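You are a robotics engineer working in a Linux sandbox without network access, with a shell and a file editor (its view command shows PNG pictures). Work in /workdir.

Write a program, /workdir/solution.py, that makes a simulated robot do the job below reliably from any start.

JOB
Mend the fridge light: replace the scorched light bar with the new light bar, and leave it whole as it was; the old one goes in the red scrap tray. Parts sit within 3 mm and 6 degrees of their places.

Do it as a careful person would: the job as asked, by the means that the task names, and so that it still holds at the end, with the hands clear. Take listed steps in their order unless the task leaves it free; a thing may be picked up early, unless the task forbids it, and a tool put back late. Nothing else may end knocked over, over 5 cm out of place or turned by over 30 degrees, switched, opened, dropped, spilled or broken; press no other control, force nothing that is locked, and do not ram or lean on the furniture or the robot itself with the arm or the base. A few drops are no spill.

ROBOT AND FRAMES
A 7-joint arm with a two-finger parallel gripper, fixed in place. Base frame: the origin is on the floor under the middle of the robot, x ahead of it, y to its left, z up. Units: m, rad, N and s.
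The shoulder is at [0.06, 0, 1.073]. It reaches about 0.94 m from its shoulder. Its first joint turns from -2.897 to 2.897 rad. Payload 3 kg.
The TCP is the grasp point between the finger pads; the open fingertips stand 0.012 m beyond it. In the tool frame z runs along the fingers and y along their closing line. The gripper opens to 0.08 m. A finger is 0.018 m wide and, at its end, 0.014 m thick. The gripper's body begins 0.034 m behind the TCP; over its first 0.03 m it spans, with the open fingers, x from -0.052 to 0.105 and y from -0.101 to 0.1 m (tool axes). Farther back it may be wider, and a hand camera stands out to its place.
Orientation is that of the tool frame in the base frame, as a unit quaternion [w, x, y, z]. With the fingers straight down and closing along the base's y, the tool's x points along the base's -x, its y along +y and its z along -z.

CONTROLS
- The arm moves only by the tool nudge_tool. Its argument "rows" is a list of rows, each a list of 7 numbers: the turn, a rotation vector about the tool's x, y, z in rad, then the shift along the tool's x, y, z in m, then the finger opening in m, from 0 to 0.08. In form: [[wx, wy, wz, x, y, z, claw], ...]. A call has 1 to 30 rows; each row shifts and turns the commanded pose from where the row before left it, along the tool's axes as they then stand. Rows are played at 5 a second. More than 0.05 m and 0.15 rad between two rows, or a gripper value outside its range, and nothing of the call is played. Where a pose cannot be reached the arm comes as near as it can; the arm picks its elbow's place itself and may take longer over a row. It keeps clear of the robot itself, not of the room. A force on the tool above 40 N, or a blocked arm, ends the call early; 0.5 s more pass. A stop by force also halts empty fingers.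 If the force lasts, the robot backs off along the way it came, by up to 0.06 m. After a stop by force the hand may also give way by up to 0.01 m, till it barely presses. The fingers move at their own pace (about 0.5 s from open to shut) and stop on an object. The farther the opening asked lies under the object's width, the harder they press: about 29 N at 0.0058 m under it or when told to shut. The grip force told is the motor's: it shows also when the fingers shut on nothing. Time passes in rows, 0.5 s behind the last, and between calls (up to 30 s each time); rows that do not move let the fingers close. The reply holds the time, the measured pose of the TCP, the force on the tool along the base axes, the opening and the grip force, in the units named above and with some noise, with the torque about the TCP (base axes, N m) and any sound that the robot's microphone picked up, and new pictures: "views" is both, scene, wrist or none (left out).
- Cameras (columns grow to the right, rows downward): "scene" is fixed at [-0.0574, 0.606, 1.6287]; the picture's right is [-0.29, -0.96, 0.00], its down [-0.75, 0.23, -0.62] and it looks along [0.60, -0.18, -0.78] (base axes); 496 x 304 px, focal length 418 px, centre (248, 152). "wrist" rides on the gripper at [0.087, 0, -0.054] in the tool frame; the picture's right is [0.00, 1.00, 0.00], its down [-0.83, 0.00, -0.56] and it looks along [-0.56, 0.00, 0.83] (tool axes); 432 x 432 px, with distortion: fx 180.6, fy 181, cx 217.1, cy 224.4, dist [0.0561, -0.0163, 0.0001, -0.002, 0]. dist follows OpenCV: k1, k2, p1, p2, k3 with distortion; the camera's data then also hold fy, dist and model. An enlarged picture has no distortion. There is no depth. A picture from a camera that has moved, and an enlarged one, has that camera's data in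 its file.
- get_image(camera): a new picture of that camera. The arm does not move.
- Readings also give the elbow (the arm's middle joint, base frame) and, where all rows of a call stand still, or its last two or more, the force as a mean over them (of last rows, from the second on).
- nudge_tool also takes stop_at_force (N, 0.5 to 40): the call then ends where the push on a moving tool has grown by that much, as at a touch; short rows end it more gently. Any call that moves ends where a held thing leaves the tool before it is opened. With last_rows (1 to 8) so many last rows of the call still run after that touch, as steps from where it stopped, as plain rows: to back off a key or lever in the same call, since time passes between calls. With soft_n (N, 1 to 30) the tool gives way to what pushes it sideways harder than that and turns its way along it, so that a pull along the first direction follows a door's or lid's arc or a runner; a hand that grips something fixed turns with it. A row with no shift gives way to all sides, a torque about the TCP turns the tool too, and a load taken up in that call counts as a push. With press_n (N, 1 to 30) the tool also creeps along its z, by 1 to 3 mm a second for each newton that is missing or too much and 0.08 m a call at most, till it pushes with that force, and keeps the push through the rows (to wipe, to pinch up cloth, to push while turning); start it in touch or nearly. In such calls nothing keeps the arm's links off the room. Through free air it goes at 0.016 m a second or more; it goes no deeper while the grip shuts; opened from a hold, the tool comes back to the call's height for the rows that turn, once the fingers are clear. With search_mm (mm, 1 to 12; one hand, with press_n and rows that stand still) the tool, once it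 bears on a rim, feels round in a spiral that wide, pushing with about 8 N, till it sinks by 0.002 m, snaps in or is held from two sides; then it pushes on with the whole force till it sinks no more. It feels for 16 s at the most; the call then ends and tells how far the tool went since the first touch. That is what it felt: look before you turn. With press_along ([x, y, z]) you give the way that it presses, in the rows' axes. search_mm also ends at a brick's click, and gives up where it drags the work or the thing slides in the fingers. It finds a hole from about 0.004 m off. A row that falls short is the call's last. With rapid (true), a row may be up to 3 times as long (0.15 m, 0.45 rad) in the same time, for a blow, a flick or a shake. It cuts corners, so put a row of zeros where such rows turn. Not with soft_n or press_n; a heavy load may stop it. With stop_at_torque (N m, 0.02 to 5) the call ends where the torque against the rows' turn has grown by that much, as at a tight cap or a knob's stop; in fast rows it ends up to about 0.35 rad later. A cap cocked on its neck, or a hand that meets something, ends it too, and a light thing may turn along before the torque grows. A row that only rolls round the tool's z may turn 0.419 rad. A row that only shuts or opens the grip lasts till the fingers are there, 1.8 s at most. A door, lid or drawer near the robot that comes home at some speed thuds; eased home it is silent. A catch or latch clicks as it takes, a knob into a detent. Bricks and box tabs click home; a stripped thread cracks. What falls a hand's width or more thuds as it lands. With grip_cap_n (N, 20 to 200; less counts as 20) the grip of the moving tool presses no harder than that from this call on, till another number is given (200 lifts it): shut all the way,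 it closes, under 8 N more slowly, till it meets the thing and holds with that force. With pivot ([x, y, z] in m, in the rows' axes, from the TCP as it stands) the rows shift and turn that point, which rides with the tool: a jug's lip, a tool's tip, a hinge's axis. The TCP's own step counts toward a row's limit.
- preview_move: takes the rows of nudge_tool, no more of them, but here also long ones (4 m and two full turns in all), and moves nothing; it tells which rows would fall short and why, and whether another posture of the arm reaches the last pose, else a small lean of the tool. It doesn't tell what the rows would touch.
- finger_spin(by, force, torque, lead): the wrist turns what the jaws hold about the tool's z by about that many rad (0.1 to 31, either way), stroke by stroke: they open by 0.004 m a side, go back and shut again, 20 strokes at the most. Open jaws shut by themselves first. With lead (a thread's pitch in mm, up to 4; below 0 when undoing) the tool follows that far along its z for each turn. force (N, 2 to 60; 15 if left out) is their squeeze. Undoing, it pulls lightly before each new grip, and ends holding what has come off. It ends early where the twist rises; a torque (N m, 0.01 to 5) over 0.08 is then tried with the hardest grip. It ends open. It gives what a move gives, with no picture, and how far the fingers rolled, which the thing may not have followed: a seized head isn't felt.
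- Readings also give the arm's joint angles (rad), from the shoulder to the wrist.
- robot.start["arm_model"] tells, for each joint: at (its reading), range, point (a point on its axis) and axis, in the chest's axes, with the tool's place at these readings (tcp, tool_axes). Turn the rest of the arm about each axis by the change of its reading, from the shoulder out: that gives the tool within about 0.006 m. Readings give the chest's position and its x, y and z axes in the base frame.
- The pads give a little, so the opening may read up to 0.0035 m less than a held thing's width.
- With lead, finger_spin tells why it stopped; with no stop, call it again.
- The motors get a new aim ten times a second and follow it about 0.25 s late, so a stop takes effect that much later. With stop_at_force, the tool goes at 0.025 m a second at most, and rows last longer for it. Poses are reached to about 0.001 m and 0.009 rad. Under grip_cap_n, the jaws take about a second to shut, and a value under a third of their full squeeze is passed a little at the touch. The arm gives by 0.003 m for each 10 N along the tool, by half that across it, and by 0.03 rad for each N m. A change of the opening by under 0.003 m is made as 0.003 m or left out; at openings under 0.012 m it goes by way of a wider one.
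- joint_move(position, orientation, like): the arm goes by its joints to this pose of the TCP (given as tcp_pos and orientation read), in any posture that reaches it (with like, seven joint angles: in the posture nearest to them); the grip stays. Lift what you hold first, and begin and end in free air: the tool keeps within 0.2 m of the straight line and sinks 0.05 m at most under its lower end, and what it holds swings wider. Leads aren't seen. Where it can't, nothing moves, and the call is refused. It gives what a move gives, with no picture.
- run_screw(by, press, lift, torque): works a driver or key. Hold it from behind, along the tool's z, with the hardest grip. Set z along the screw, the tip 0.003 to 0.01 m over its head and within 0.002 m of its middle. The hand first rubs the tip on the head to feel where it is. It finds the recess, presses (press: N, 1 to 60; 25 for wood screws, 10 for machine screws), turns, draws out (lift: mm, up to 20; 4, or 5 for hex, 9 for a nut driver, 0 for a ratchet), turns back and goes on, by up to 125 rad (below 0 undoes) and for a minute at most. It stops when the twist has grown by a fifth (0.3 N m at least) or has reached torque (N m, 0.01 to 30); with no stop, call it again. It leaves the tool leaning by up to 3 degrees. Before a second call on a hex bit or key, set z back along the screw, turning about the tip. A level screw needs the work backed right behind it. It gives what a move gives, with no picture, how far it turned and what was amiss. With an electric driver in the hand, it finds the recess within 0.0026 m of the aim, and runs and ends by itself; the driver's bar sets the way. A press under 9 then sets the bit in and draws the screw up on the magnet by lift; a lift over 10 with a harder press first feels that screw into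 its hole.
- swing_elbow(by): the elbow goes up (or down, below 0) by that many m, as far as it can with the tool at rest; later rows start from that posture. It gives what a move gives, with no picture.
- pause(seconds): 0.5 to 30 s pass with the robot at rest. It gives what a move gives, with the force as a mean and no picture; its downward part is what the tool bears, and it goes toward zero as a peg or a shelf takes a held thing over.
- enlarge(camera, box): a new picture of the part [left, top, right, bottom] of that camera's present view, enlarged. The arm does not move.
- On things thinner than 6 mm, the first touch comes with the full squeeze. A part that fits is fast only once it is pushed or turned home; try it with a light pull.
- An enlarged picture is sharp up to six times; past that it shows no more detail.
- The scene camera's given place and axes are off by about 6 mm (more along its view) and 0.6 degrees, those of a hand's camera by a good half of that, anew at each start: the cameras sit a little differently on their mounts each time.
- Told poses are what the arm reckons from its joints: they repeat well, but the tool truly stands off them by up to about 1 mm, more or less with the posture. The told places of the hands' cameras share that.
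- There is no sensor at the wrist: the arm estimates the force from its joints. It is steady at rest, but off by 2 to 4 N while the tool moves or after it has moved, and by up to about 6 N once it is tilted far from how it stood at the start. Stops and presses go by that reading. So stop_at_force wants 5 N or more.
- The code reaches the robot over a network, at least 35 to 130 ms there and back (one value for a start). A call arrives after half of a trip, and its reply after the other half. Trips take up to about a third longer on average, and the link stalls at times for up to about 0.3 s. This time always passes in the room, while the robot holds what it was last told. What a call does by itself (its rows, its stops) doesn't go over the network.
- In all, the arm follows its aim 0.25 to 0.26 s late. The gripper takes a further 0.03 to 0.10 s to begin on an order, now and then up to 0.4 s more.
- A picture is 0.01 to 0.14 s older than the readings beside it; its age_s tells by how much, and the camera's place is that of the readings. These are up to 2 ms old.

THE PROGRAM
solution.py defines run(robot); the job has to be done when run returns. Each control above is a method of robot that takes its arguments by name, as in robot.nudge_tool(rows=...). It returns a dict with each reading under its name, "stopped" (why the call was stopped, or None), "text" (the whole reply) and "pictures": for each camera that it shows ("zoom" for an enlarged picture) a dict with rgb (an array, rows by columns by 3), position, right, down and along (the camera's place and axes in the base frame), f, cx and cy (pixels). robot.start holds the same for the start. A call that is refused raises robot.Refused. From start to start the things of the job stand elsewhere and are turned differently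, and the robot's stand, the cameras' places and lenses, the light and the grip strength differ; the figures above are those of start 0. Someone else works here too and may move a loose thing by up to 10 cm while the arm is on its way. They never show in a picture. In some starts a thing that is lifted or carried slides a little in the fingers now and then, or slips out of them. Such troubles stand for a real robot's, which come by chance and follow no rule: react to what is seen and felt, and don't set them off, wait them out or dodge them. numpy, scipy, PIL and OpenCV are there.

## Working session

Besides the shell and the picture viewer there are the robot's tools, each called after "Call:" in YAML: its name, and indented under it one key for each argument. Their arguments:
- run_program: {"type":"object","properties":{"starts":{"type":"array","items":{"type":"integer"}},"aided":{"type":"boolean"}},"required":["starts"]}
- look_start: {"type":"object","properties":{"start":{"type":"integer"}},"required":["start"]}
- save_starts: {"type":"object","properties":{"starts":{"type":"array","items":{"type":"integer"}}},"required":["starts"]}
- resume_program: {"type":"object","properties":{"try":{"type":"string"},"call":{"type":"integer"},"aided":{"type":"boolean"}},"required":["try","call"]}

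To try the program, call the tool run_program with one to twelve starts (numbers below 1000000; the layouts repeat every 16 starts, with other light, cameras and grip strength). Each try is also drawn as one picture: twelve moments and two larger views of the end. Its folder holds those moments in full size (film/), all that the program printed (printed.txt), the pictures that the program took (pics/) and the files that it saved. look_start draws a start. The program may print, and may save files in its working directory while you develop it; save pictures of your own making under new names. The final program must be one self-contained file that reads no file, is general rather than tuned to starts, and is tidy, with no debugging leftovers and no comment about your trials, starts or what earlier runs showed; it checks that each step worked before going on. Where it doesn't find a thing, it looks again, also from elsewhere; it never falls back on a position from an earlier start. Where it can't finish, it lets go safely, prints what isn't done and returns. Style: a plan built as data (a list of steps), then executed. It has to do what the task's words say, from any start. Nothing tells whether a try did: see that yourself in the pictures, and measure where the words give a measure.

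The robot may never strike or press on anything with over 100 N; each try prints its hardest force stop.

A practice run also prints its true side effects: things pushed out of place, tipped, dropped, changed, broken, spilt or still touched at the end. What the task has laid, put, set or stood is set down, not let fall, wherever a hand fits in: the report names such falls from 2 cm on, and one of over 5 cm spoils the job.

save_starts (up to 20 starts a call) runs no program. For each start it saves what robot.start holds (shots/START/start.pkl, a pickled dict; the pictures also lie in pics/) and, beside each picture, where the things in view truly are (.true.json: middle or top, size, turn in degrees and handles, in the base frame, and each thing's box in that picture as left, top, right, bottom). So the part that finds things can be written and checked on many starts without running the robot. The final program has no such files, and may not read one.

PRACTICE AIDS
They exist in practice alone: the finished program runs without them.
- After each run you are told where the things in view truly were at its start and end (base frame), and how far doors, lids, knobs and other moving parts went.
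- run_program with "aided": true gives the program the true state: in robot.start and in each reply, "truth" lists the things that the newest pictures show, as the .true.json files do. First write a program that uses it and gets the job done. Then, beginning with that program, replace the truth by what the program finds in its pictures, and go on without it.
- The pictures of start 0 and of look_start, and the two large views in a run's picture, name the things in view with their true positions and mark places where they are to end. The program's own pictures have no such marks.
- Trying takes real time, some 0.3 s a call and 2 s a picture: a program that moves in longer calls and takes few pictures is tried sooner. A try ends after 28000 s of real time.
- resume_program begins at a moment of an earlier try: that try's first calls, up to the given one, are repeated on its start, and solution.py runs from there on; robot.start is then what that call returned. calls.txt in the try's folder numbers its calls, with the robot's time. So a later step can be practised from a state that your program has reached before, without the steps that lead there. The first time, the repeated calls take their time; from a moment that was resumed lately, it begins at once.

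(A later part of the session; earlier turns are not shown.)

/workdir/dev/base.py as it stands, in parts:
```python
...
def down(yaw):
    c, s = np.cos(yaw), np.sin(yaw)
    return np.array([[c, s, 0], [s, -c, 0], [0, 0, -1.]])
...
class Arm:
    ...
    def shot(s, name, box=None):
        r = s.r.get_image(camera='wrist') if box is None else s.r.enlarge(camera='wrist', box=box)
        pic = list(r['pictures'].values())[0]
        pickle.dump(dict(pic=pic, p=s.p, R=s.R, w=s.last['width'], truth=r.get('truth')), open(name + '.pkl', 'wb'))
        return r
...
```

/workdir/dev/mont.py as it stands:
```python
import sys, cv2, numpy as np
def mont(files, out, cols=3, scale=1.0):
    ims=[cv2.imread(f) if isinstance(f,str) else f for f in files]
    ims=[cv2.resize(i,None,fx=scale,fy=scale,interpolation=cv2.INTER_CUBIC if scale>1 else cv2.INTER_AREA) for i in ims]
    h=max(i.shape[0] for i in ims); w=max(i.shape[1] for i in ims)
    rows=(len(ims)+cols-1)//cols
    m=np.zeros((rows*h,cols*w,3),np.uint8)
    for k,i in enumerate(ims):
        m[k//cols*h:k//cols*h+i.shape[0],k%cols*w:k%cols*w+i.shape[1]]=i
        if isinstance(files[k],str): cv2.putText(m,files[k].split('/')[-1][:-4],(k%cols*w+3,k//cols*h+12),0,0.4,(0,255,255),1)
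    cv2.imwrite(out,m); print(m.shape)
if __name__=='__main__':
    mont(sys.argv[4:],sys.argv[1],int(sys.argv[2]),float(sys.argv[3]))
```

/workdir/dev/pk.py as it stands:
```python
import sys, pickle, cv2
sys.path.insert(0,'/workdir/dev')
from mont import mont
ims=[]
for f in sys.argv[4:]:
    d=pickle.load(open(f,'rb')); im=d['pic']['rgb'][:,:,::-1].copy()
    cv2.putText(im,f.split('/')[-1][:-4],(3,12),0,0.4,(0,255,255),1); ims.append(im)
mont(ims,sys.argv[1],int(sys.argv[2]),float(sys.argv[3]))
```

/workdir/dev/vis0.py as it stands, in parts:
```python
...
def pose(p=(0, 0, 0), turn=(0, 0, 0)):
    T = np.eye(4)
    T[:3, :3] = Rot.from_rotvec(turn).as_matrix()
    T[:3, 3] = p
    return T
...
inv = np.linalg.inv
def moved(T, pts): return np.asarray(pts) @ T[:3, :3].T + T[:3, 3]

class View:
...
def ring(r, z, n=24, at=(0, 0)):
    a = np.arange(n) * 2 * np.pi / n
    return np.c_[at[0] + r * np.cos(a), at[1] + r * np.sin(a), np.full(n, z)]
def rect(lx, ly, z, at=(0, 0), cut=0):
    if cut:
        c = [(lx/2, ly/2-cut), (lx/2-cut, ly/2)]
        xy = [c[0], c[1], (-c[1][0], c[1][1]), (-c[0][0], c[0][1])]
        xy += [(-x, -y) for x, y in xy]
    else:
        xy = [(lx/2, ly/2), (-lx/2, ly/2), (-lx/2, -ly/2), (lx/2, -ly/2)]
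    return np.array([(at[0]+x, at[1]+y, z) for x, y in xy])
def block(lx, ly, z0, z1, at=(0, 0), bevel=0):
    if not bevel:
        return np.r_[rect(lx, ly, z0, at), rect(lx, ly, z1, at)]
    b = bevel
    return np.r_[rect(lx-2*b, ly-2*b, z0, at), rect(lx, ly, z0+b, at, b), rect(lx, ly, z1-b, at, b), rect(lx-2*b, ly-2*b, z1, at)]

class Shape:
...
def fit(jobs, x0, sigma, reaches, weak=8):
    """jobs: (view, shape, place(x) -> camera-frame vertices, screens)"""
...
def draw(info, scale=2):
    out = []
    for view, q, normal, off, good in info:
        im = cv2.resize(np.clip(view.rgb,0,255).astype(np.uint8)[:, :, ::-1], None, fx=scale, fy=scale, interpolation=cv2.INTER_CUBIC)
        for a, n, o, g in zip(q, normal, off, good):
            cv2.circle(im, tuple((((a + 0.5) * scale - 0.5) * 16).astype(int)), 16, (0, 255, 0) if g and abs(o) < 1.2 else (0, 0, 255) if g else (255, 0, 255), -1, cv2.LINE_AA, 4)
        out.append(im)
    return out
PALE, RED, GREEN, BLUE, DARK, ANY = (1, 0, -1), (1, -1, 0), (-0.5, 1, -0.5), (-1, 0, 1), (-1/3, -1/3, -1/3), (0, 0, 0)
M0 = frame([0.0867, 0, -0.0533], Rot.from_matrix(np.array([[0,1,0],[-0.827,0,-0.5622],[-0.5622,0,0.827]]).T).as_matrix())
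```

View /workdir/pics/m1.png

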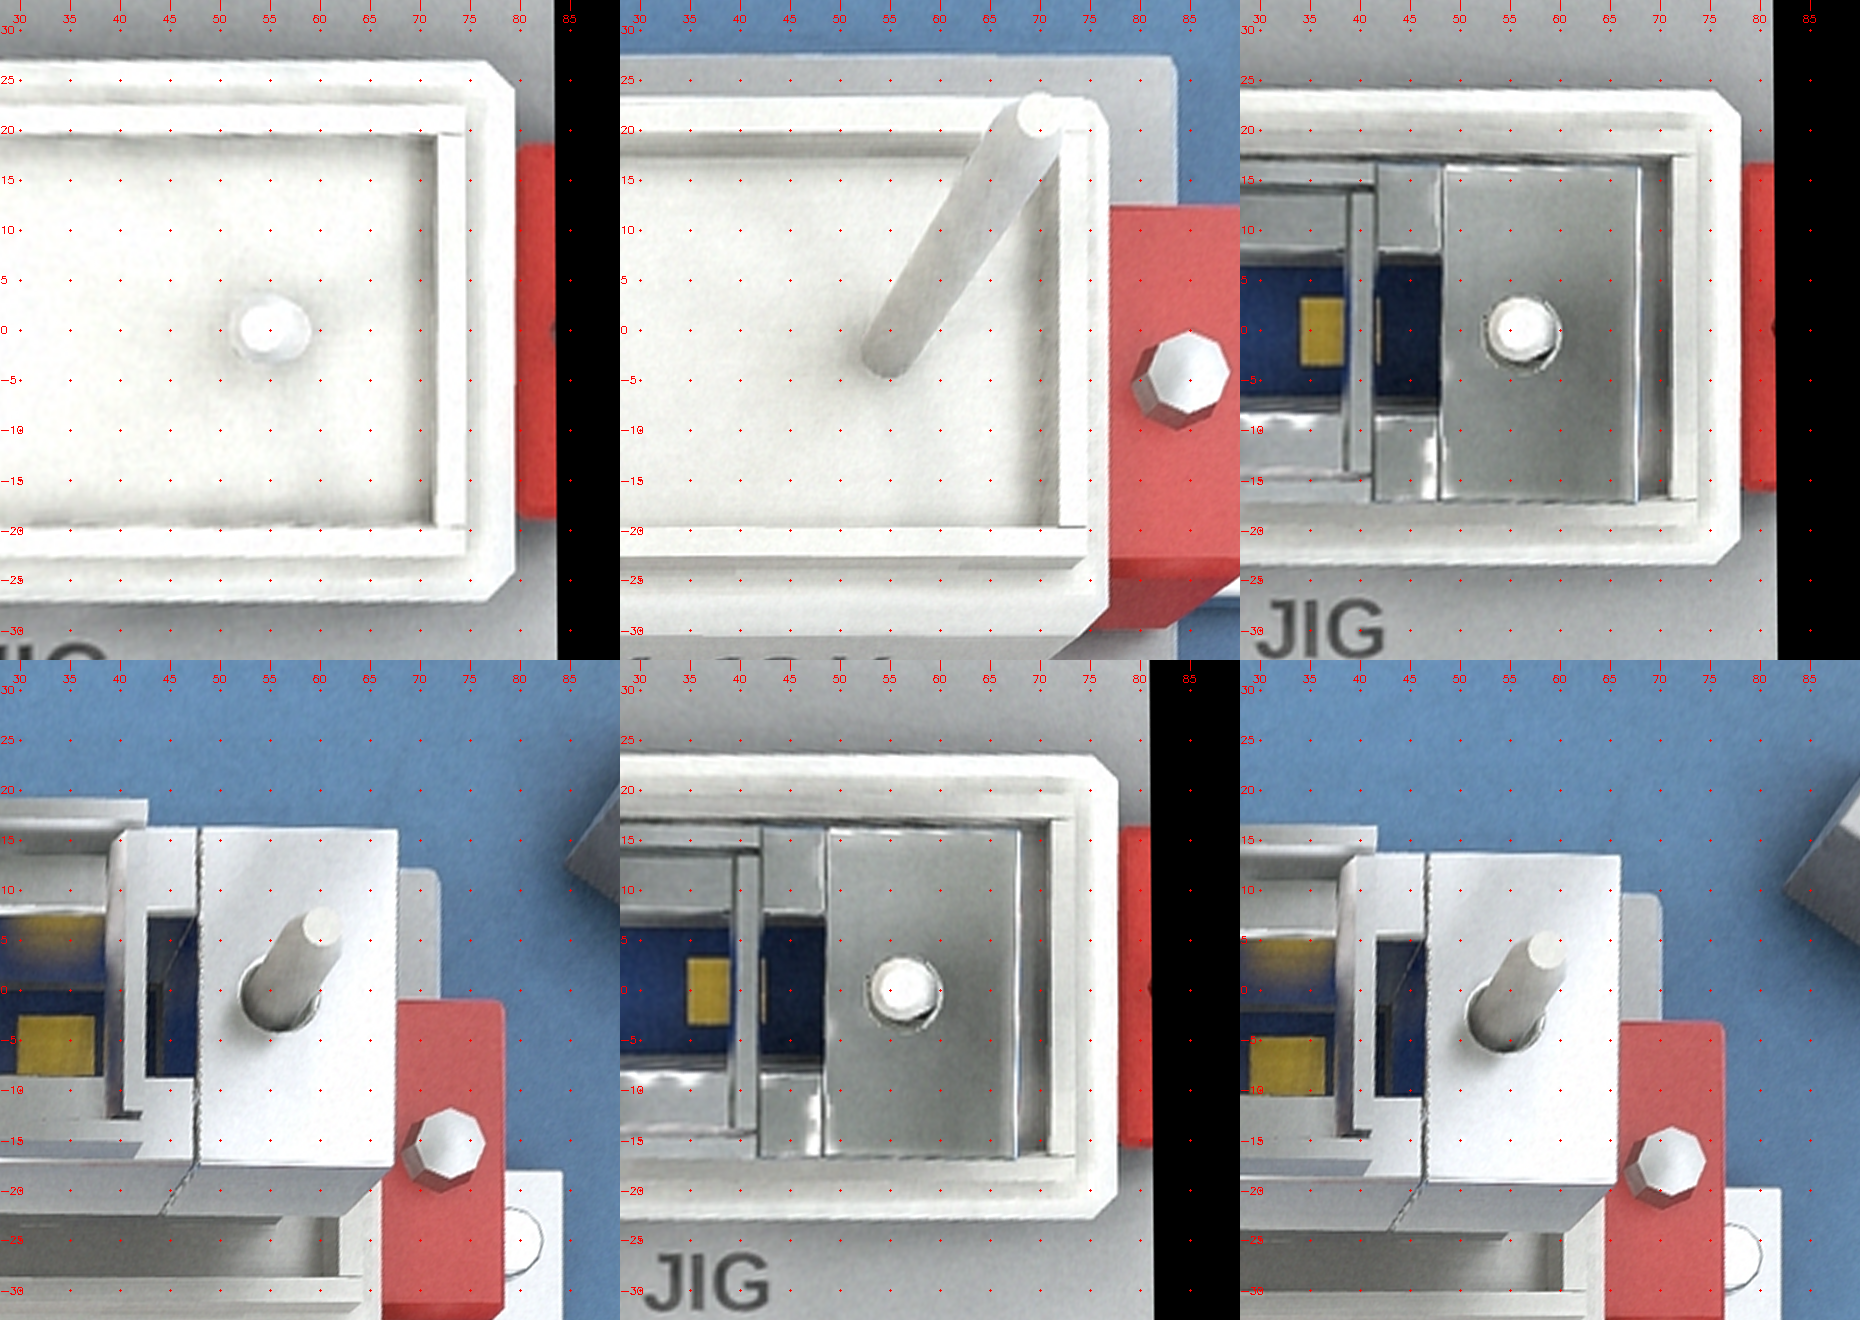

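```bash
cd /workdir; cat > dev/cal3.py <<'EOF'
import sys; sys.path.insert(0,'/workdir/dev')
from vis0 import *; from mont import mont
np.set_printoptions(precision=2,suppress=True,linewidth=200)
D='/workdir/runs/005_start5/'
L=lambda n: View(pickle.load(open(D+n+'.pkl','rb'))['pic'])
C,J=pickle.load(open('/workdir/dev/cal5.pk','rb'))
ims=[]
def go(tag,make,g0,names,laid,T0,held=None,zg=None):
    g0=np.array(g0); jobs=[]
    for n in laid:
        v=L(n); jobs.append((v,make(*g0),lambda x,v=v: moved(inv(v.told@C)@T0@pose(x[:3],[0,0,x[3]]),make(*(g0+x[10:])).verts),()))
    if held:
        v=L(held); jobs.append((v,make(*g0),lambda x,v=v: moved(inv(M0@C)@pose([0,0,zg],[np.pi,0,0])@pose(x[4:7],x[7:10]),make(*(g0+x[10:])).verts),()))
    x,sup,rms,sd,info=fit(jobs,np.zeros(10+len(g0)),[0.003,0.003,0.0005,0.02]+[0.002]*3+[0.02]*3+[0.001]*len(g0),[0.003,0.002,0.0015,0.001,0.0007,0.0005,0.0003])
    print(tag,x[:10]*1000,round(sup,2),round(rms,2),dict(zip(names.split(),np.round((g0+x[10:])*1000,2).tolist())))
    d=draw(info,1); ims.extend([d[0],d[-1]])
def bar(sl,sw,led,u1,u2,lz,hr):
    return Shape([(block(0.132,0.024,0,0.012),PALE)],[(rect(sl,sw,0.012),BLUE)]+[(rect(led,led,lz,(u,0)),PALE) for u in (u1,u2,-u1,-u2)]+[(ring(hr,0.012,16,(u,0)),DARK) for u in (0.056,-0.056)])
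go('bar',bar,[0.096,0.013,0.007,0.012,0.036,0.0125,0.0036],'sl sw led u1 u2 lz hr',['new_a','new_b'],pose([0.424,0.517,0.7395],[0,0,np.radians(-80)]))
def dif(l,w,h,b): return Shape([(block(l,w,0,h,bevel=b),PALE)])
go('dif',dif,[0.076,0.026,0.013,0.002],'l w h b',['diffuser_laid_'+c for c in 'abc'],pose([0.024,0.661,0.7395],[0,0,-np.pi/4]),'diffuser_held',0.016)
def clip(r,h,r2,h2,r0): return Shape([(np.r_[ring(r0,0),ring(r,0.001),ring(r,h2),ring(r2,h)],GREEN)],[(ring(r2,h),ANY)])
go('clip',clip,[0.008,0.015,0.0065,0.013,0.008],'r h r2 h2 r0',['clip1_laid_'+c for c in 'abc'],pose([0.095,0.605,0.7395],[0,0,-np.pi/4]),'clip1_held',0.0125)
def cov(l,w,h): return Shape([(block(l,w,0,h),PALE)],[(rect(l,w,h),PALE)])
go('cov',cov,[0.154,0.05,0.042],'l w h',['cover_laid_'+c for c in 'abc'],pose([0.52,0.407,0.7395],[0,0,-np.pi/4]),'cover_held',0.0315)
def ref(l,w,h,hr,pl,pw): return Shape([(block(l,w,0,h),None),(block(pl,pw,h,0.013),None)],[(rect(l,w,h),ANY)]+[(ring(hr,h,16,(u,0)),ANY) for u in (0.056,-0.056)])
go('ref',ref,[0.136,0.034,0.010,0.0038,0.083,0.033],'l w h hr pl pw',['refl_laid_'+c for c in 'abc'],pose([0.159,0.513,0.7395],[0,0,-np.pi/4]),'refl_held',0.0132)
mont(ims,'/workdir/pics/m1.png',5,0.9)
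# tool-frame points of the finger pad from the zoom
v=L('fing_l'); Tc=M0@C
for nm,px in dict(topL=(157,35),topR=(277,39),midL=(70,190),midR=(192,190),botL=(150,306),botR=(246,304)).items():
    d=Tc[:3,:3]@np.r_[(np.array(px)-v.centre)/v.f,1]
    x=0.0088 if nm[0]!='b' else -0.0088
    print(nm,(Tc[:3,3]+d*(x-Tc[0,3])/d[0])*1000)
a=pickle.load(open(D+'fing_full.pkl','rb'))['pic']; b=pickle.load(open(D+'fing_both.pkl','rb'))['pic']
for h in (0,0.5):
    K=np.array([[a['f'],0,a['cx']-h],[0,a['fy'],a['cy']-h],[0,0,1]]); K2=np.array([[b['f'],0,b['cx']-h],[0,b['f'],b['cy']-h],[0,0,1]])
    m=cv2.initUndistortRectifyMap(K,a['dist'],None,K2,(432,432),cv2.CV_32FC1)
    u=cv2.remap(a['rgb'],*m,cv2.INTER_CUBIC)[150:300,:140].mean(2).astype('f4'); w=cv2.GaussianBlur(b['rgb'],(0,0),1)[150:300,:140].mean(2).astype('f4')
    print(h,cv2.findTransformECC(u,w,np.eye(2,3,dtype='f4'),cv2.MOTION_TRANSLATION)[1][:,2])
    u=cv2.remap(a['rgb'],*m,cv2.INTER_CUBIC)[150:300,300:].mean(2).astype('f4'); w=cv2.GaussianBlur(b['rgb'],(0,0),1)[150:300,300:].mean(2).astype('f4')
    print(h,cv2.findTransformECC(u,w,np.eye(2,3,dtype='f4'),cv2.MOTION_TRANSLATION)[1][:,2])
EOF
time python3 dev/cal3.py
```

```text
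bar [ 0.36 -0.21  0.42 -0.57  0.    0.    0.    0.    0.    0.  ] 0.87 0.43 {'sl': 94.5, 'sw': 13.89, 'led': 7.33, 'u1': 11.96, 'u2': 35.86, 'lz': 13.19, 'hr': 3.67}
dif [-0.18 -0.39 -0.76  0.16 -0.33 -0.21 -0.73 -3.3   4.11  2.75] 0.89 0.34 {'l': 76.27, 'w': 26.22, 'h': 13.21, 'b': 2.02}
clip [-0.43  0.25 -0.16  0.52 -0.73 -0.2  -0.94 -1.54 -7.14  0.34] 0.51 0.46 {'r': 7.76, 'h': 14.88, 'r2': 6.63, 'h2': 13.0, 'r0': 7.95}
cov [-0.49 -0.35 -0.21 -1.75  0.6  -0.32 -0.26 -6.2   1.15  3.12] 0.76 0.35 {'l': 154.57, 'w': 50.56, 'h': 41.05}
ref [-0.01  0.06 -0.02 -4.65 -0.08 -0.12 -1.05  0.75 12.59 -6.16] 0.93 0.47 {'l': 135.93, 'w': 34.03, 'h': 9.64, 'hr': 3.59, 'pl': 83.0, 'pw': 33.0}
(778, 1945, 3)
topL [  8.8  -49.04  10.41]
topR [  8.8  -38.2   10.11]
midL [  8.8  -49.38  -4.65]
midR [  8.8  -39.92  -4.54]
botL [ -8.8  -48.28  -4.57]
botR [ -8.8  -39.99  -4.31]
0 [0.38 0.25]
0 [0.31 0.31]
0.5 [-0.04 -0.19]
0.5 [-0.13 -0.09]
real	0m1.505s
user	0m1.589s
sys	0m0.101s
```

View /workdir/pics/m1.png

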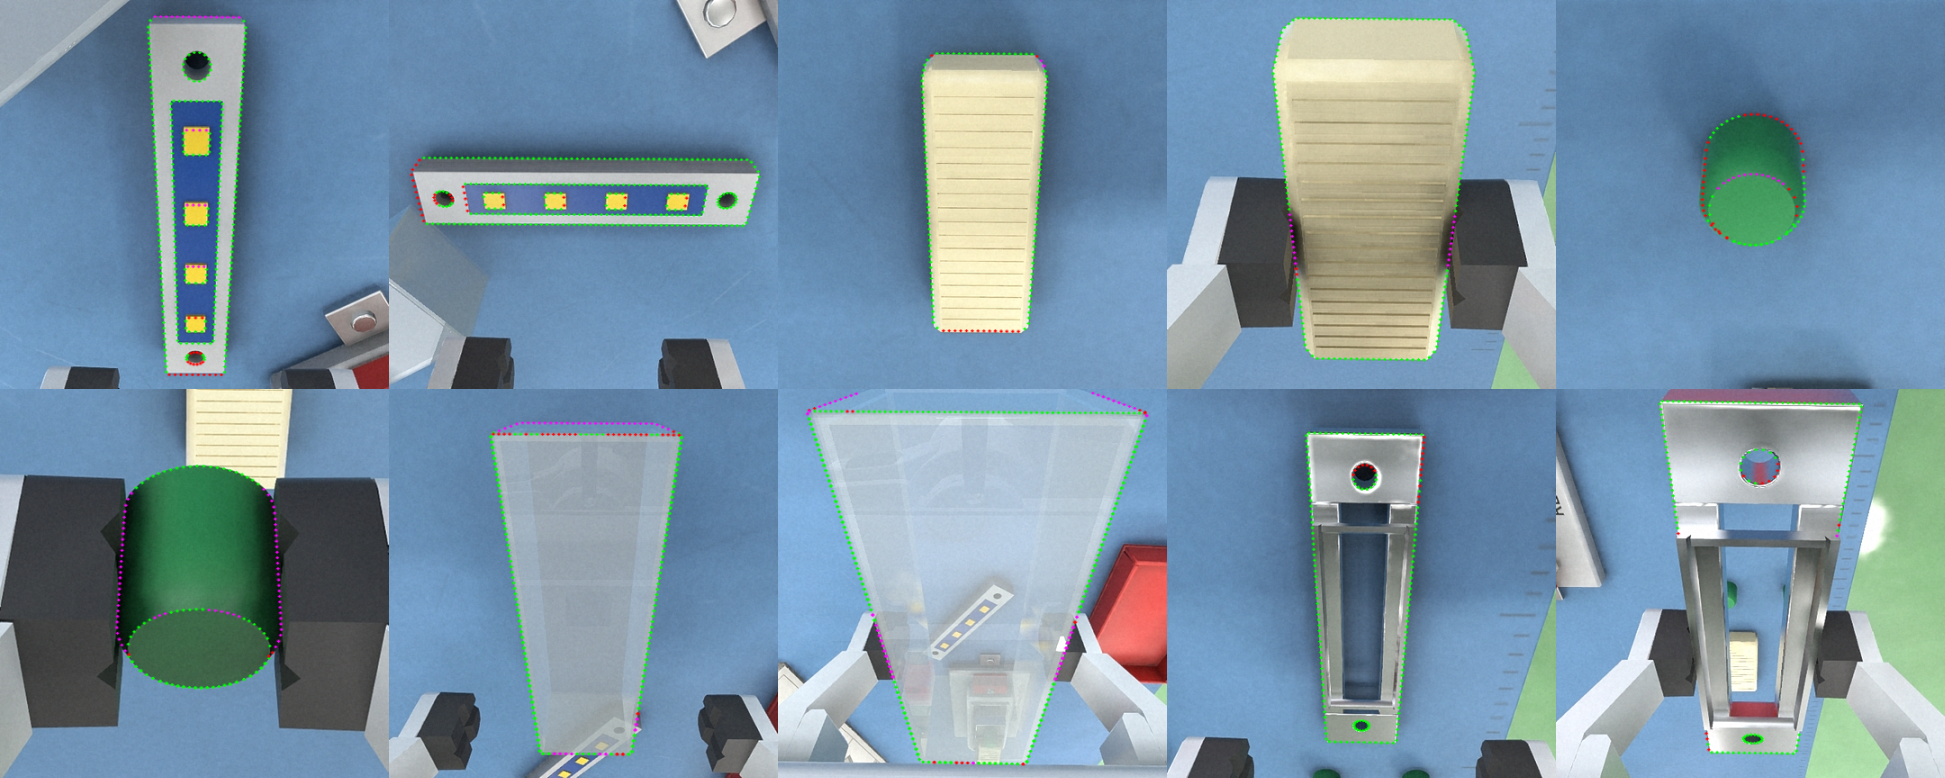

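```bash
cd /workdir; cat dev/base.py > solution.py; cat >> solution.py <<'EOF'

def run(robot):
    a = Arm(robot)
    T = {t['name']: t for t in robot.start['truth']}
    c = np.array(T['light cover']['centre']); yaw = np.radians(T['light cover']['yaw'])
    u = np.array([np.cos(yaw), np.sin(yaw), 0]); v = np.array([-u[1], u[0], 0])
    m = c + 0.2*u
    az = np.arctan2(m[1], m[0]-0.06)
    p = np.array([0.06+0.62*np.cos(az), 0.62*np.sin(az), 1.10])
    R = down(az+np.pi) @ Rot.from_rotvec([0, np.radians(20), 0]).as_matrix()
    r = a.go(p, R)
    r = a.shot('over')
    print(r.keys(), r['text'])
    t = robot.get_image(camera='scene')
    pickle.dump((r['truth'], t['truth']), open('truth.pk','wb'))
    print(robot.preview_move(rows=[[0,0,0,-0.5,0,0.1,0.08]]))
EOF
```

```text
(no output)
```

Call:
run_program:
  starts: [0,1,2,4,6,7,8,9]
  aided: true

```text
start 0: the program ran to its end; ended at 3 s after 4 calls; force stops 0; side effects: none; picture: runs/006_start0/film.png
truly, at the start (base frame, m): new light bar middle [0.74, 0.565, 0.746], turned 85.0 degrees; reflector middle [0.414, 0.626, 0.792], turned -45.0 degrees; diffuser middle [0.414, 0.626, 0.802], turned -45.0 degrees; push clip middle [0.374, 0.665, 0.804], turned -45.0 degrees; push clip middle [0.453, 0.586, 0.804], turned -45.0 degrees; light cover middle [0.414, 0.626, 0.795], turned -45.0 degrees; red scrap tray top [0.502, 0.373, 0.744], turned -63.0 degrees; scrap tray middle [0.502, 0.373, 0.752], turned -63.0 degrees
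truly, at the end (base frame, m): new light bar middle [0.74, 0.565, 0.746], turned 85.0 degrees; reflector middle [0.414, 0.626, 0.792], turned -45.0 degrees; diffuser middle [0.414, 0.626, 0.802], turned -45.0 degrees; push clip middle [0.374, 0.665, 0.804], turned -45.0 degrees; push clip middle [0.453, 0.586, 0.804], turned -45.0 degrees; light cover middle [0.414, 0.626, 0.795], turned -45.0 degrees; red scrap tray top [0.502, 0.373, 0.744], turned -63.0 degrees; scrap tray middle [0.502, 0.373, 0.752], turned -63.0 degrees
go t 2.3 z 1.1002 err [-0.2  0.3  0.2] [-2.  2. -2.] F [-1.1, 0.9, 2.8] w 0.0799 g 0.0 q7 0.077  
dict_keys(['stopped', 'text', 'taken', 'truth', 'pictures']) taken
{'stopped': None, 'text': 'would fall short: row 1 (row 1: the arm is stretched; short by 0.413 m and 0.0 rad; no clear posture reaches the last pose from here)', 'would fall short': 'row 1 (row 1: the arm is stretched; short by 0.413 m and 0.0 rad; no clear posture reaches the last pose from here)', 'truth': [{'name': 'new light bar', 'centre': [0.74, 0.565, 0.746], 'size': [0.132, 0.024, 0.012], 'yaw': 85.0, 'tilt': 0, 'foot_top_z': [0.74, 0.752]}, {'name': 'reflector', 'centre': [0.414, 0.626, 0.792], 'size': [0.136, 0.034, 0.013], 'yaw': -45.0, 'tilt': 0, 'foot_top_z': [0.786, 0.799]}, {'name': 'diffuser', 'centre': [0.414, 0.626, 0.802], 'size': [0.076, 0.026, 0.013], 'yaw': -45.0, 'tilt': 0, 'foot_top_z': [0.796, 0.809]}, {'name': 'push clip', 'centre': [0.374, 0.665, 0.804], 'size': [0.016, 0.016, 0.015], 'yaw': -45.0, 'tilt': 0, 'foot_top_z': [0.796, 0.811]}, {'name': 'push clip', 'centre': [0.453, 0.586, 0.804], 'size': [0.016, 0.016, 0.015], 'yaw': -45.0, 'tilt': 0, 'foot_top_z': [0.796, 0.811]}, {'name': 'light cover', 'centre': [0.414, 0.626, 0.795], 'size': [0.154, 0.05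, 0.042], 'yaw': -45.0, 'tilt': 0, 'foot_top_z': [0.774, 0.816]}, {'name': 'red scrap tray', 'top': [0.502, 0.373, 0.744], 'size': [0.168, 0.098], 'yaw': -63.0}, {'name': 'scrap tray', 'centre': [0.502, 0.373, 0.752], 'size': [0.18, 0.11, 0.024], 'yaw': -63.0, 'tilt': 0, 'foot_top_z': [0.74, 0.764]}], 'pictures': {}}

start 1: the program ran to its end; ended at 3 s after 4 calls; force stops 0; side effects: none; picture: runs/006_start1/film.png
truly, at the start (base frame, m): new light bar middle [0.353, 0.588, 0.746], turned 34.0 degrees; reflector middle [0.272, 0.697, 0.792], turned -45.0 degrees; diffuser middle [0.272, 0.697, 0.802], turned -45.0 degrees; push clip middle [0.312, 0.657, 0.804], turned -45.0 degrees; light cover middle [0.272, 0.697, 0.795], turned -45.0 degrees; scorched light bar middle [0.272, 0.697, 0.78], turned -45.0 degrees; red scrap tray top [0.603, 0.637, 0.744], turned -1.0 degrees
truly, at the end (base frame, m): new light bar middle [0.353, 0.588, 0.746], turned 34.0 degrees; reflector middle [0.272, 0.697, 0.792], turned -45.0 degrees; diffuser middle [0.272, 0.697, 0.802], turned -45.0 degrees; push clip middle [0.232, 0.736, 0.804], turned -45.0 degrees; push clip middle [0.312, 0.657, 0.804], turned -45.0 degrees; light cover middle [0.272, 0.697, 0.795], turned -45.0 degrees; scorched light bar middle [0.272, 0.697, 0.78], turned -45.0 degrees; red scrap tray top [0.603, 0.637, 0.744], turned -1.0 degrees; scrap tray middle [0.603, 0.637, 0.752], turned -1.0 degrees
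go t 2.4 z 1.1006 err [0.3 0.2 0.6] [ 0.  2. -0.] F [0.2, -0.5, 0.2] w 0.08 g 0.1 q7 -0.014  
dict_keys(['stopped', 'text', 'taken', 'truth', 'pictures']) taken
{'stopped': None, 'text': 'would fall short: row 1 (row 1: the arm is stretched; short by 0.412 m and 0.0 rad; no clear posture reaches the last pose from here)', 'would fall short': 'row 1 (row 1: the arm is stretched; short by 0.412 m and 0.0 rad; no clear posture reaches the last pose from here)', 'truth': [{'name': 'new light bar', 'centre': [0.353, 0.588, 0.746], 'size': [0.132, 0.024, 0.012], 'yaw': 34.0, 'tilt': 0, 'foot_top_z': [0.74, 0.752]}, {'name': 'reflector', 'centre': [0.272, 0.697, 0.792], 'size': [0.136, 0.034, 0.013], 'yaw': -45.0, 'tilt': 0, 'foot_top_z': [0.786, 0.799]}, {'name': 'diffuser', 'centre': [0.272, 0.697, 0.802], 'size': [0.076, 0.026, 0.013], 'yaw': -45.0, 'tilt': 0, 'foot_top_z': [0.796, 0.809]}, {'name': 'push clip', 'centre': [0.232, 0.736, 0.804], 'size': [0.016, 0.016, 0.015], 'yaw': -45.0, 'tilt': 0, 'foot_top_z': [0.796, 0.811]}, {'name': 'push clip', 'centre': [0.312, 0.657, 0.804], 'size': [0.016, 0.016, 0.015], 'yaw': -45.0, 'tilt': 0, 'foot_top_z': [0.796, 0.811]}, {'name': 'light cover', 'centre': [0.272, 0.697, 0.795], 'size': [0.154, 0.05, 0.042], 'yaw': -45.0, 'tilt': 0, 'foot_top_z': [0.774, 0.816]}, {'name': 'scorched light bar', 'centre': [0.272, 0.697, 0.78], 'size': [0.132, 0.024, 0.012], 'yaw': -45.0, 'tilt': 0, 'foot_top_z': [0.774, 0.786]}, {'name': 'red scrap tray', 'top': [0.603, 0.637, 0.744], 'size': [0.168, 0.098], 'yaw': -1.0}, {'name': 'scrap tray', 'centre': [0.603, 0.637, 0.752], 'size': [0.18, 0.11, 0.024], 'yaw': -1.0, 'tilt': 0, 'foot_top_z': [0.74, 0.764]}], 'pictures': {}}

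start 2: the program ran to its end; ended at 3 s after 4 calls; force stops 0; side effects: none; picture: runs/006_start2/film.png
truly, at the start (base frame, m): new light bar middle [0.551, 0.542, 0.746], turned 44.0 degrees; reflector middle [0.343, 0.626, 0.792], turned -45.0 degrees; diffuser middle [0.343, 0.626, 0.802], turned -45.0 degrees; push clip middle [0.303, 0.665, 0.804], turned -45.0 degrees; push clip middle [0.383, 0.586, 0.804], turned -45.0 degrees; light cover middle [0.343, 0.626, 0.795], turned -45.0 degrees; scorched light bar middle [0.343, 0.626, 0.78], turned -45.0 degrees; red scrap tray top [0.473, 0.373, 0.744], turned -34.0 degrees; scrap tray middle [0.473, 0.373, 0.752], turned -34.0 degrees
truly, at the end (base frame, m): new light bar middle [0.551, 0.542, 0.746], turned 44.0 degrees; reflector middle [0.343, 0.626, 0.792], turned -45.0 degrees; diffuser middle [0.343, 0.626, 0.802], turned -45.0 degrees; push clip middle [0.303, 0.665, 0.804], turned -45.0 degrees; push clip middle [0.383, 0.586, 0.804], turned -45.0 degrees; light cover middle [0.343, 0.626, 0.795], turned -45.0 degrees; red scrap tray top [0.473, 0.373, 0.744], turned -34.0 degrees; scrap tray middle [0.473, 0.373, 0.752], turned -34.0 degrees
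go t 2.2 z 1.1001 err [ 0.2 -0.3  0.1] [2. 0. 0.] F [1.2, 0.6, -1.8] w 0.08 g 0.1 q7 0.017  
dict_keys(['stopped', 'text', 'taken', 'truth', 'pictures']) taken
{'stopped': None, 'text': 'would fall short: row 1 (row 1: the arm is stretched; short by 0.412 m and 0.0 rad; no clear posture reaches the last pose from here)', 'would fall short': 'row 1 (row 1: the arm is stretched; short by 0.412 m and 0.0 rad; no clear posture reaches the last pose from here)', 'truth': [{'name': 'new light bar', 'centre': [0.551, 0.542, 0.746], 'size': [0.132, 0.024, 0.012], 'yaw': 44.0, 'tilt': 0, 'foot_top_z': [0.74, 0.752]}, {'name': 'reflector', 'centre': [0.343, 0.626, 0.792], 'size': [0.136, 0.034, 0.013], 'yaw': -45.0, 'tilt': 0, 'foot_top_z': [0.786, 0.799]}, {'name': 'diffuser', 'centre': [0.343, 0.626, 0.802], 'size': [0.076, 0.026, 0.013], 'yaw': -45.0, 'tilt': 0, 'foot_top_z': [0.796, 0.809]}, {'name': 'push clip', 'centre': [0.303, 0.665, 0.804], 'size': [0.016, 0.016, 0.015], 'yaw': -45.0, 'tilt': 0, 'foot_top_z': [0.796, 0.811]}, {'name': 'push clip', 'centre': [0.383, 0.586, 0.804], 'size': [0.016, 0.016, 0.015], 'yaw': -45.0, 'tilt': 0, 'foot_top_z': [0.796, 0.811]}, {'name': 'light cover', 'centre': [0.343, 0.626, 0.795], 'size': [0.154, 0.05, 0.042], 'yaw': -45.0, 'tilt': 0, 'foot_top_z': [0.774, 0.816]}, {'name': 'red scrap tray', 'top': [0.473, 0.373, 0.744], 'size': [0.168, 0.098], 'yaw': -34.0}, {'name': 'scrap tray', 'centre': [0.473, 0.373, 0.752], 'size': [0.18, 0.11, 0.024], 'yaw': -34.0, 'tilt': 0, 'foot_top_z': [0.74, 0.764]}], 'pictures': {}}

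start 4: the program ran to its end; ended at 3 s after 4 calls; force stops 0; side effects: none; picture: runs/006_start4/film.png
truly, at the start (base frame, m): new light bar middle [0.63, 0.587, 0.746], turned -90.0 degrees; reflector middle [0.272, 0.697, 0.792], turned -45.0 degrees; diffuser middle [0.272, 0.697, 0.802], turned -45.0 degrees; push clip middle [0.233, 0.736, 0.804], turned -45.0 degrees; push clip middle [0.312, 0.657, 0.804], turned -45.0 degrees; light cover middle [0.272, 0.697, 0.795], turned -45.0 degrees; scorched light bar middle [0.272, 0.697, 0.78], turned -45.0 degrees; red scrap tray top [0.43, 0.522, 0.744], turned 100.0 degrees
truly, at the end (base frame, m): new light bar middle [0.63, 0.587, 0.746], turned -90.0 degrees; reflector middle [0.272, 0.697, 0.792], turned -45.0 degrees; diffuser middle [0.272, 0.697, 0.802], turned -45.0 degrees; push clip middle [0.233, 0.736, 0.804], turned -45.0 degrees; push clip middle [0.312, 0.657, 0.804], turned -45.0 degrees; light cover middle [0.272, 0.697, 0.795], turned -45.0 degrees; scorched light bar middle [0.272, 0.697, 0.78], turned -45.0 degrees; red scrap tray top [0.43, 0.522, 0.744], turned 100.0 degrees; scrap tray middle [0.43, 0.522, 0.752], turned 100.0 degrees
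go t 2.4 z 1.0995 err [-1.4  0.1 -0.5] [-2. -1.  2.] F [2.3, -0.4, 1.1] w 0.08 g 0.1 q7 0.061  
dict_keys(['stopped', 'text', 'taken', 'truth', 'pictures']) taken
{'stopped': None, 'text': 'would fall short: row 1 (row 1: the arm is stretched; short by 0.412 m and 0.0 rad; no clear posture reaches the last pose from here)', 'would fall short': 'row 1 (row 1: the arm is stretched; short by 0.412 m and 0.0 rad; no clear posture reaches the last pose from here)', 'truth': [{'name': 'new light bar', 'centre': [0.63, 0.587, 0.746], 'size': [0.132, 0.024, 0.012], 'yaw': -90.0, 'tilt': 0, 'foot_top_z': [0.74, 0.752]}, {'name': 'reflector', 'centre': [0.272, 0.697, 0.792], 'size': [0.136, 0.034, 0.013], 'yaw': -45.0, 'tilt': 0, 'foot_top_z': [0.786, 0.799]}, {'name': 'diffuser', 'centre': [0.272, 0.697, 0.802], 'size': [0.076, 0.026, 0.013], 'yaw': -45.0, 'tilt': 0, 'foot_top_z': [0.796, 0.809]}, {'name': 'push clip', 'centre': [0.233, 0.736, 0.804], 'size': [0.016, 0.016, 0.015], 'yaw': -45.0, 'tilt': 0, 'foot_top_z': [0.796, 0.811]}, {'name': 'push clip', 'centre': [0.312, 0.657, 0.804], 'size': [0.016, 0.016, 0.015], 'yaw': -45.0, 'tilt': 0, 'foot_top_z': [0.796, 0.811]}, {'name': 'light cover', 'centre': [0.272, 0.697, 0.795], 'size': [0.154, 0.05, 0.042], 'yaw': -45.0, 'tilt': 0, 'foot_top_z': [0.774, 0.816]}, {'name': 'scorched light bar', 'centre': [0.272, 0.697, 0.78], 'size': [0.132, 0.024, 0.012], 'yaw': -45.0, 'tilt': 0, 'foot_top_z': [0.774, 0.786]}, {'name': 'red scrap tray', 'top': [0.43, 0.522, 0.744], 'size': [0.168, 0.098], 'yaw': 100.0}, {'name': 'scrap tray', 'centre': [0.43, 0.522, 0.752], 'size': [0.18, 0.11, 0.024], 'yaw': 100.0, 'tilt': 0, 'foot_top_z': [0.74, 0.764]}], 'pictures': {}}

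start 6: the program ran to its end; ended at 3 s after 4 calls; force stops 0; side effects: none; picture: runs/006_start6/film.png
truly, at the start (base frame, m): new light bar middle [0.557, 0.639, 0.746], turned 151.0 degrees; reflector middle [0.201, 0.697, 0.792], turned -45.0 degrees; diffuser middle [0.201, 0.697, 0.802], turned -45.0 degrees; push clip middle [0.162, 0.736, 0.804], turned -45.0 degrees; push clip middle [0.241, 0.657, 0.804], turned -45.0 degrees; light cover middle [0.201, 0.697, 0.795], turned -45.0 degrees; scorched light bar middle [0.201, 0.697, 0.78], turned -45.0 degrees; red scrap tray top [0.423, 0.481, 0.744], turned 20.0 degrees; scrap tray middle [0.423, 0.481, 0.752], turned 20.0 degrees
truly, at the end (base frame, m): new light bar middle [0.557, 0.639, 0.746], turned 151.0 degrees; reflector middle [0.201, 0.697, 0.792], turned -45.0 degrees; diffuser middle [0.201, 0.697, 0.802], turned -45.0 degrees; push clip middle [0.162, 0.736, 0.804], turned -45.0 degrees; push clip middle [0.241, 0.657, 0.804], turned -45.0 degrees; light cover middle [0.201, 0.697, 0.795], turned -45.0 degrees; scorched light bar middle [0.201, 0.697, 0.78], turned -45.0 degrees; red scrap tray top [0.423, 0.481, 0.744], turned 20.0 degrees; scrap tray middle [0.423, 0.481, 0.752], turned 20.0 degrees
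go t 2.4 z 1.1002 err [ 0.7 -0.5  0.2] [-0.  4.  2.] F [1.3, 0.9, 0.3] w 0.08 g 0.1 q7 -0.009  
dict_keys(['stopped', 'text', 'taken', 'truth', 'pictures']) taken
{'stopped': None, 'text': 'would fall short: row 1 (row 1: the arm is stretched; short by 0.413 m and 0.0 rad; no clear posture reaches the last pose from here)', 'would fall short': 'row 1 (row 1: the arm is stretched; short by 0.413 m and 0.0 rad; no clear posture reaches the last pose from here)', 'truth': [{'name': 'new light bar', 'centre': [0.557, 0.639, 0.746], 'size': [0.132, 0.024, 0.012], 'yaw': 151.0, 'tilt': 0, 'foot_top_z': [0.74, 0.752]}, {'name': 'reflector', 'centre': [0.201, 0.697, 0.792], 'size': [0.136, 0.034, 0.013], 'yaw': -45.0, 'tilt': 0, 'foot_top_z': [0.786, 0.799]}, {'name': 'diffuser', 'centre': [0.201, 0.697, 0.802], 'size': [0.076, 0.026, 0.013], 'yaw': -45.0, 'tilt': 0, 'foot_top_z': [0.796, 0.809]}, {'name': 'push clip', 'centre': [0.162, 0.736, 0.804], 'size': [0.016, 0.016, 0.015], 'yaw': -45.0, 'tilt': 0, 'foot_top_z': [0.796, 0.811]}, {'name': 'push clip', 'centre': [0.241, 0.657, 0.804], 'size': [0.016, 0.016, 0.015], 'yaw': -45.0, 'tilt': 0, 'foot_top_z': [0.796, 0.811]}, {'name': 'light cover', 'centre': [0.201, 0.697, 0.795], 'size': [0.154, 0.05, 0.042], 'yaw': -45.0, 'tilt': 0, 'foot_top_z': [0.774, 0.816]}, {'name': 'scorched light bar', 'centre': [0.201, 0.697, 0.78], 'size': [0.132, 0.024, 0.012], 'yaw': -45.0, 'tilt': 0, 'foot_top_z': [0.774, 0.786]}, {'name': 'red scrap tray', 'top': [0.423, 0.481, 0.744], 'size': [0.168, 0.098], 'yaw': 20.0}, {'name': 'scrap tray', 'centre': [0.423, 0.481, 0.752], 'size': [0.18, 0.11, 0.024], 'yaw': 20.0, 'tilt': 0, 'foot_top_z': [0.74, 0.764]}], 'pictures': {}}

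start 7: the program ran to its end; ended at 3 s after 4 calls; force stops 0; side effects: none; picture: runs/006_start7/film.png
truly, at the start (base frame, m): new light bar middle [0.442, 0.546, 0.746], turned -31.0 degrees; reflector middle [0.131, 0.626, 0.792], turned -45.0 degrees; diffuser middle [0.131, 0.626, 0.802], turned -45.0 degrees; push clip middle [0.091, 0.665, 0.804], turned -45.0 degrees; push clip middle [0.17, 0.586, 0.804], turned -45.0 degrees; light cover middle [0.131, 0.626, 0.795], turned -45.0 degrees; scorched light bar middle [0.131, 0.626, 0.78], turned -45.0 degrees; red scrap tray top [0.276, 0.409, 0.744], turned -30.0 degrees; scrap tray middle [0.276, 0.409, 0.752], turned -30.0 degrees
truly, at the end (base frame, m): new light bar middle [0.442, 0.546, 0.746], turned -31.0 degrees; reflector middle [0.131, 0.626, 0.792], turned -45.0 degrees; diffuser middle [0.131, 0.626, 0.802], turned -45.0 degrees; push clip middle [0.091, 0.665, 0.804], turned -45.0 degrees; push clip middle [0.17, 0.586, 0.804], turned -45.0 degrees; light cover middle [0.131, 0.626, 0.795], turned -45.0 degrees; red scrap tray top [0.276, 0.409, 0.744], turned -30.0 degrees; scrap tray middle [0.276, 0.409, 0.752], turned -30.0 degrees
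go t 2.6 z 1.0997 err [-0.8  0.4 -0.3] [4. 2. 0.] F [-1.3, -1.6, 0.2] w 0.0799 g 0.0 q7 0.037  
dict_keys(['stopped', 'text', 'taken', 'truth', 'pictures']) taken
{'stopped': None, 'text': 'would fall short: row 1 (row 1: the arm is stretched; short by 0.413 m and 0.0 rad; no clear posture reaches the last pose from here)', 'would fall short': 'row 1 (row 1: the arm is stretched; short by 0.413 m and 0.0 rad; no clear posture reaches the last pose from here)', 'truth': [{'name': 'new light bar', 'centre': [0.442, 0.546, 0.746], 'size': [0.132, 0.024, 0.012], 'yaw': -31.0, 'tilt': 0, 'foot_top_z': [0.74, 0.752]}, {'name': 'reflector', 'centre': [0.131, 0.626, 0.792], 'size': [0.136, 0.034, 0.013], 'yaw': -45.0, 'tilt': 0, 'foot_top_z': [0.786, 0.799]}, {'name': 'diffuser', 'centre': [0.131, 0.626, 0.802], 'size': [0.076, 0.026, 0.013], 'yaw': -45.0, 'tilt': 0, 'foot_top_z': [0.796, 0.809]}, {'name': 'push clip', 'centre': [0.091, 0.665, 0.804], 'size': [0.016, 0.016, 0.015], 'yaw': -45.0, 'tilt': 0, 'foot_top_z': [0.796, 0.811]}, {'name': 'push clip', 'centre': [0.17, 0.586, 0.804], 'size': [0.016, 0.016, 0.015], 'yaw': -45.0, 'tilt': 0, 'foot_top_z': [0.796, 0.811]}, {'name': 'light cover', 'centre': [0.131, 0.626, 0.795], 'size': [0.154, 0.05, 0.042], 'yaw': -45.0, 'tilt': 0, 'foot_top_z': [0.774, 0.816]}, {'name': 'red scrap tray', 'top': [0.276, 0.409, 0.744], 'size': [0.168, 0.098], 'yaw': -30.0}, {'name': 'scrap tray', 'centre': [0.276, 0.409, 0.752], 'size': [0.18, 0.11, 0.024], 'yaw': -30.0, 'tilt': 0, 'foot_top_z': [0.74, 0.764]}], 'pictures': {}}

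start 8: the program ran to its end; ended at 3 s after 4 calls; force stops 0; side effects: none; picture: runs/006_start8/film.png
truly, at the start (base frame, m): new light bar middle [0.43, 0.579, 0.746], turned 43.0 degrees; reflector middle [0.131, 0.626, 0.792], turned -45.0 degrees; diffuser middle [0.131, 0.626, 0.802], turned -45.0 degrees; push clip middle [0.091, 0.665, 0.804], turned -45.0 degrees; push clip middle [0.17, 0.586, 0.804], turned -45.0 degrees; light cover middle [0.131, 0.626, 0.795], turned -45.0 degrees; scorched light bar middle [0.131, 0.626, 0.78], turned -45.0 degrees; red scrap tray top [0.27, 0.483, 0.744], turned -147.0 degrees; scrap tray middle [0.27, 0.483, 0.752], turned -147.0 degrees
truly, at the end (base frame, m): new light bar middle [0.43, 0.579, 0.746], turned 43.0 degrees; reflector middle [0.131, 0.626, 0.792], turned -45.0 degrees; diffuser middle [0.131, 0.626, 0.802], turned -45.0 degrees; push clip middle [0.091, 0.665, 0.804], turned -45.0 degrees; push clip middle [0.17, 0.586, 0.804], turned -45.0 degrees; light cover middle [0.131, 0.626, 0.795], turned -45.0 degrees; scorched light bar middle [0.131, 0.626, 0.78], turned -45.0 degrees; red scrap tray top [0.27, 0.483, 0.744], turned -147.0 degrees; scrap tray middle [0.27, 0.483, 0.752], turned -147.0 degrees; leaflet middle [0.27, 0.85, 0.873], turned -31.0 degrees
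go t 2.5 z 1.0994 err [ 0.4 -0.8 -0.6] [ 1. -0.  3.] F [0.8, -1.3, -0.7] w 0.0799 g 0.0 q7 0.059  
dict_keys(['stopped', 'text', 'taken', 'truth', 'pictures']) taken
{'stopped': None, 'text': 'would fall short: row 1 (row 1: the arm is stretched; short by 0.413 m and 0.0 rad; no clear posture reaches the last pose from here)', 'would fall short': 'row 1 (row 1: the arm is stretched; short by 0.413 m and 0.0 rad; no clear posture reaches the last pose from here)', 'truth': [{'name': 'new light bar', 'centre': [0.43, 0.579, 0.746], 'size': [0.132, 0.024, 0.012], 'yaw': 43.0, 'tilt': 0, 'foot_top_z': [0.74, 0.752]}, {'name': 'reflector', 'centre': [0.131, 0.626, 0.792], 'size': [0.136, 0.034, 0.013], 'yaw': -45.0, 'tilt': 0, 'foot_top_z': [0.786, 0.799]}, {'name': 'diffuser', 'centre': [0.131, 0.626, 0.802], 'size': [0.076, 0.026, 0.013], 'yaw': -45.0, 'tilt': 0, 'foot_top_z': [0.796, 0.809]}, {'name': 'push clip', 'centre': [0.091, 0.665, 0.804], 'size': [0.016, 0.016, 0.015], 'yaw': -45.0, 'tilt': 0, 'foot_top_z': [0.796, 0.811]}, {'name': 'push clip', 'centre': [0.17, 0.586, 0.804], 'size': [0.016, 0.016, 0.015], 'yaw': -45.0, 'tilt': 0, 'foot_top_z': [0.796, 0.811]}, {'name': 'light cover', 'centre': [0.131, 0.626, 0.795], 'size': [0.154, 0.05, 0.042], 'yaw': -45.0, 'tilt': 0, 'foot_top_z': [0.774, 0.816]}, {'name': 'scorched light bar', 'centre': [0.131, 0.626, 0.78], 'size': [0.132, 0.024, 0.012], 'yaw': -45.0, 'tilt': 0, 'foot_top_z': [0.774, 0.786]}, {'name': 'red scrap tray', 'top': [0.27, 0.483, 0.744], 'size': [0.168, 0.098], 'yaw': -147.0}, {'name': 'scrap tray', 'centre': [0.27, 0.483, 0.752], 'size': [0.18, 0.11, 0.024], 'yaw': -147.0, 'tilt': 0, 'foot_top_z': [0.74, 0.764]}, {'name': 'leaflet', 'centre': [0.27, 0.85, 0.873], 'size': [0.42, 0.193, 0.265], 'yaw':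 -31.0, 'tilt': 0, 'foot_top_z': [0.74, 1.005]}], 'pictures': {}}

start 9: the program ran to its end; ended at 3 s after 4 calls; force stops 0; side effects: none; picture: runs/006_start9/film.png
truly, at the start (base frame, m): new light bar middle [0.307, 0.55, 0.746], turned -134.0 degrees; reflector middle [0.307, 0.732, 0.792], turned -45.0 degrees; diffuser middle [0.307, 0.732, 0.802], turned -45.0 degrees; push clip middle [0.268, 0.772, 0.804], turned -45.0 degrees; light cover middle [0.307, 0.732, 0.795], turned -45.0 degrees; red scrap tray top [0.543, 0.554, 0.744], turned 119.0 degrees
truly, at the end (base frame, m): new light bar middle [0.307, 0.55, 0.746], turned -134.0 degrees; reflector middle [0.307, 0.732, 0.792], turned -45.0 degrees; diffuser middle [0.307, 0.732, 0.802], turned -45.0 degrees; push clip middle [0.268, 0.772, 0.804], turned -45.0 degrees; push clip middle [0.347, 0.692, 0.804], turned -45.0 degrees; light cover middle [0.307, 0.732, 0.795], turned -45.0 degrees; red scrap tray top [0.543, 0.554, 0.744], turned 119.0 degrees; scrap tray middle [0.543, 0.554, 0.752], turned 119.0 degrees
go t 2.4 z 1.1001 err [ 0.1 -0.5  0.1] [-2. -2.  4.] F [1.0, 0.4, 2.3] w 0.0799 g 0.0 q7 0.049  
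dict_keys(['stopped', 'text', 'taken', 'truth', 'pictures']) taken
{'stopped': None, 'text': 'would fall short: row 1 (row 1: the arm is stretched; short by 0.413 m and 0.0 rad; no clear posture reaches the last pose from here)', 'would fall short': 'row 1 (row 1: the arm is stretched; short by 0.413 m and 0.0 rad; no clear posture reaches the last pose from here)', 'truth': [{'name': 'new light bar', 'centre': [0.307, 0.55, 0.746], 'size': [0.132, 0.024, 0.012], 'yaw': -134.0, 'tilt': 0, 'foot_top_z': [0.74, 0.752]}, {'name': 'reflector', 'centre': [0.307, 0.732, 0.792], 'size': [0.136, 0.034, 0.013], 'yaw': -45.0, 'tilt': 0, 'foot_top_z': [0.786, 0.799]}, {'name': 'diffuser', 'centre': [0.307, 0.732, 0.802], 'size': [0.076, 0.026, 0.013], 'yaw': -45.0, 'tilt': 0, 'foot_top_z': [0.796, 0.809]}, {'name': 'push clip', 'centre': [0.268, 0.772, 0.804], 'size': [0.016, 0.016, 0.015], 'yaw': -45.0, 'tilt': 0, 'foot_top_z': [0.796, 0.811]}, {'name': 'push clip', 'centre': [0.347, 0.692, 0.804], 'size': [0.016, 0.016, 0.015], 'yaw': -45.0, 'tilt': 0, 'foot_top_z': [0.796, 0.811]}, {'name': 'light cover', 'centre': [0.307, 0.732, 0.795], 'size': [0.154, 0.05, 0.042], 'yaw': -45.0, 'tilt': 0, 'foot_top_z': [0.774, 0.816]}, {'name': 'red scrap tray', 'top': [0.543, 0.554, 0.744], 'size': [0.168, 0.098], 'yaw': 119.0}, {'name': 'scrap tray', 'centre': [0.543, 0.554, 0.752], 'size': [0.18, 0.11, 0.024], 'yaw': 119.0, 'tilt': 0, 'foot_top_z': [0.74, 0.764]}], 'pictures': {}}
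```

```bash
cd /workdir; python3 dev/pk.py pics/m1.png 4 1.0 runs/006_start*/over.pkl
```

```text
(864, 1728, 3)
```

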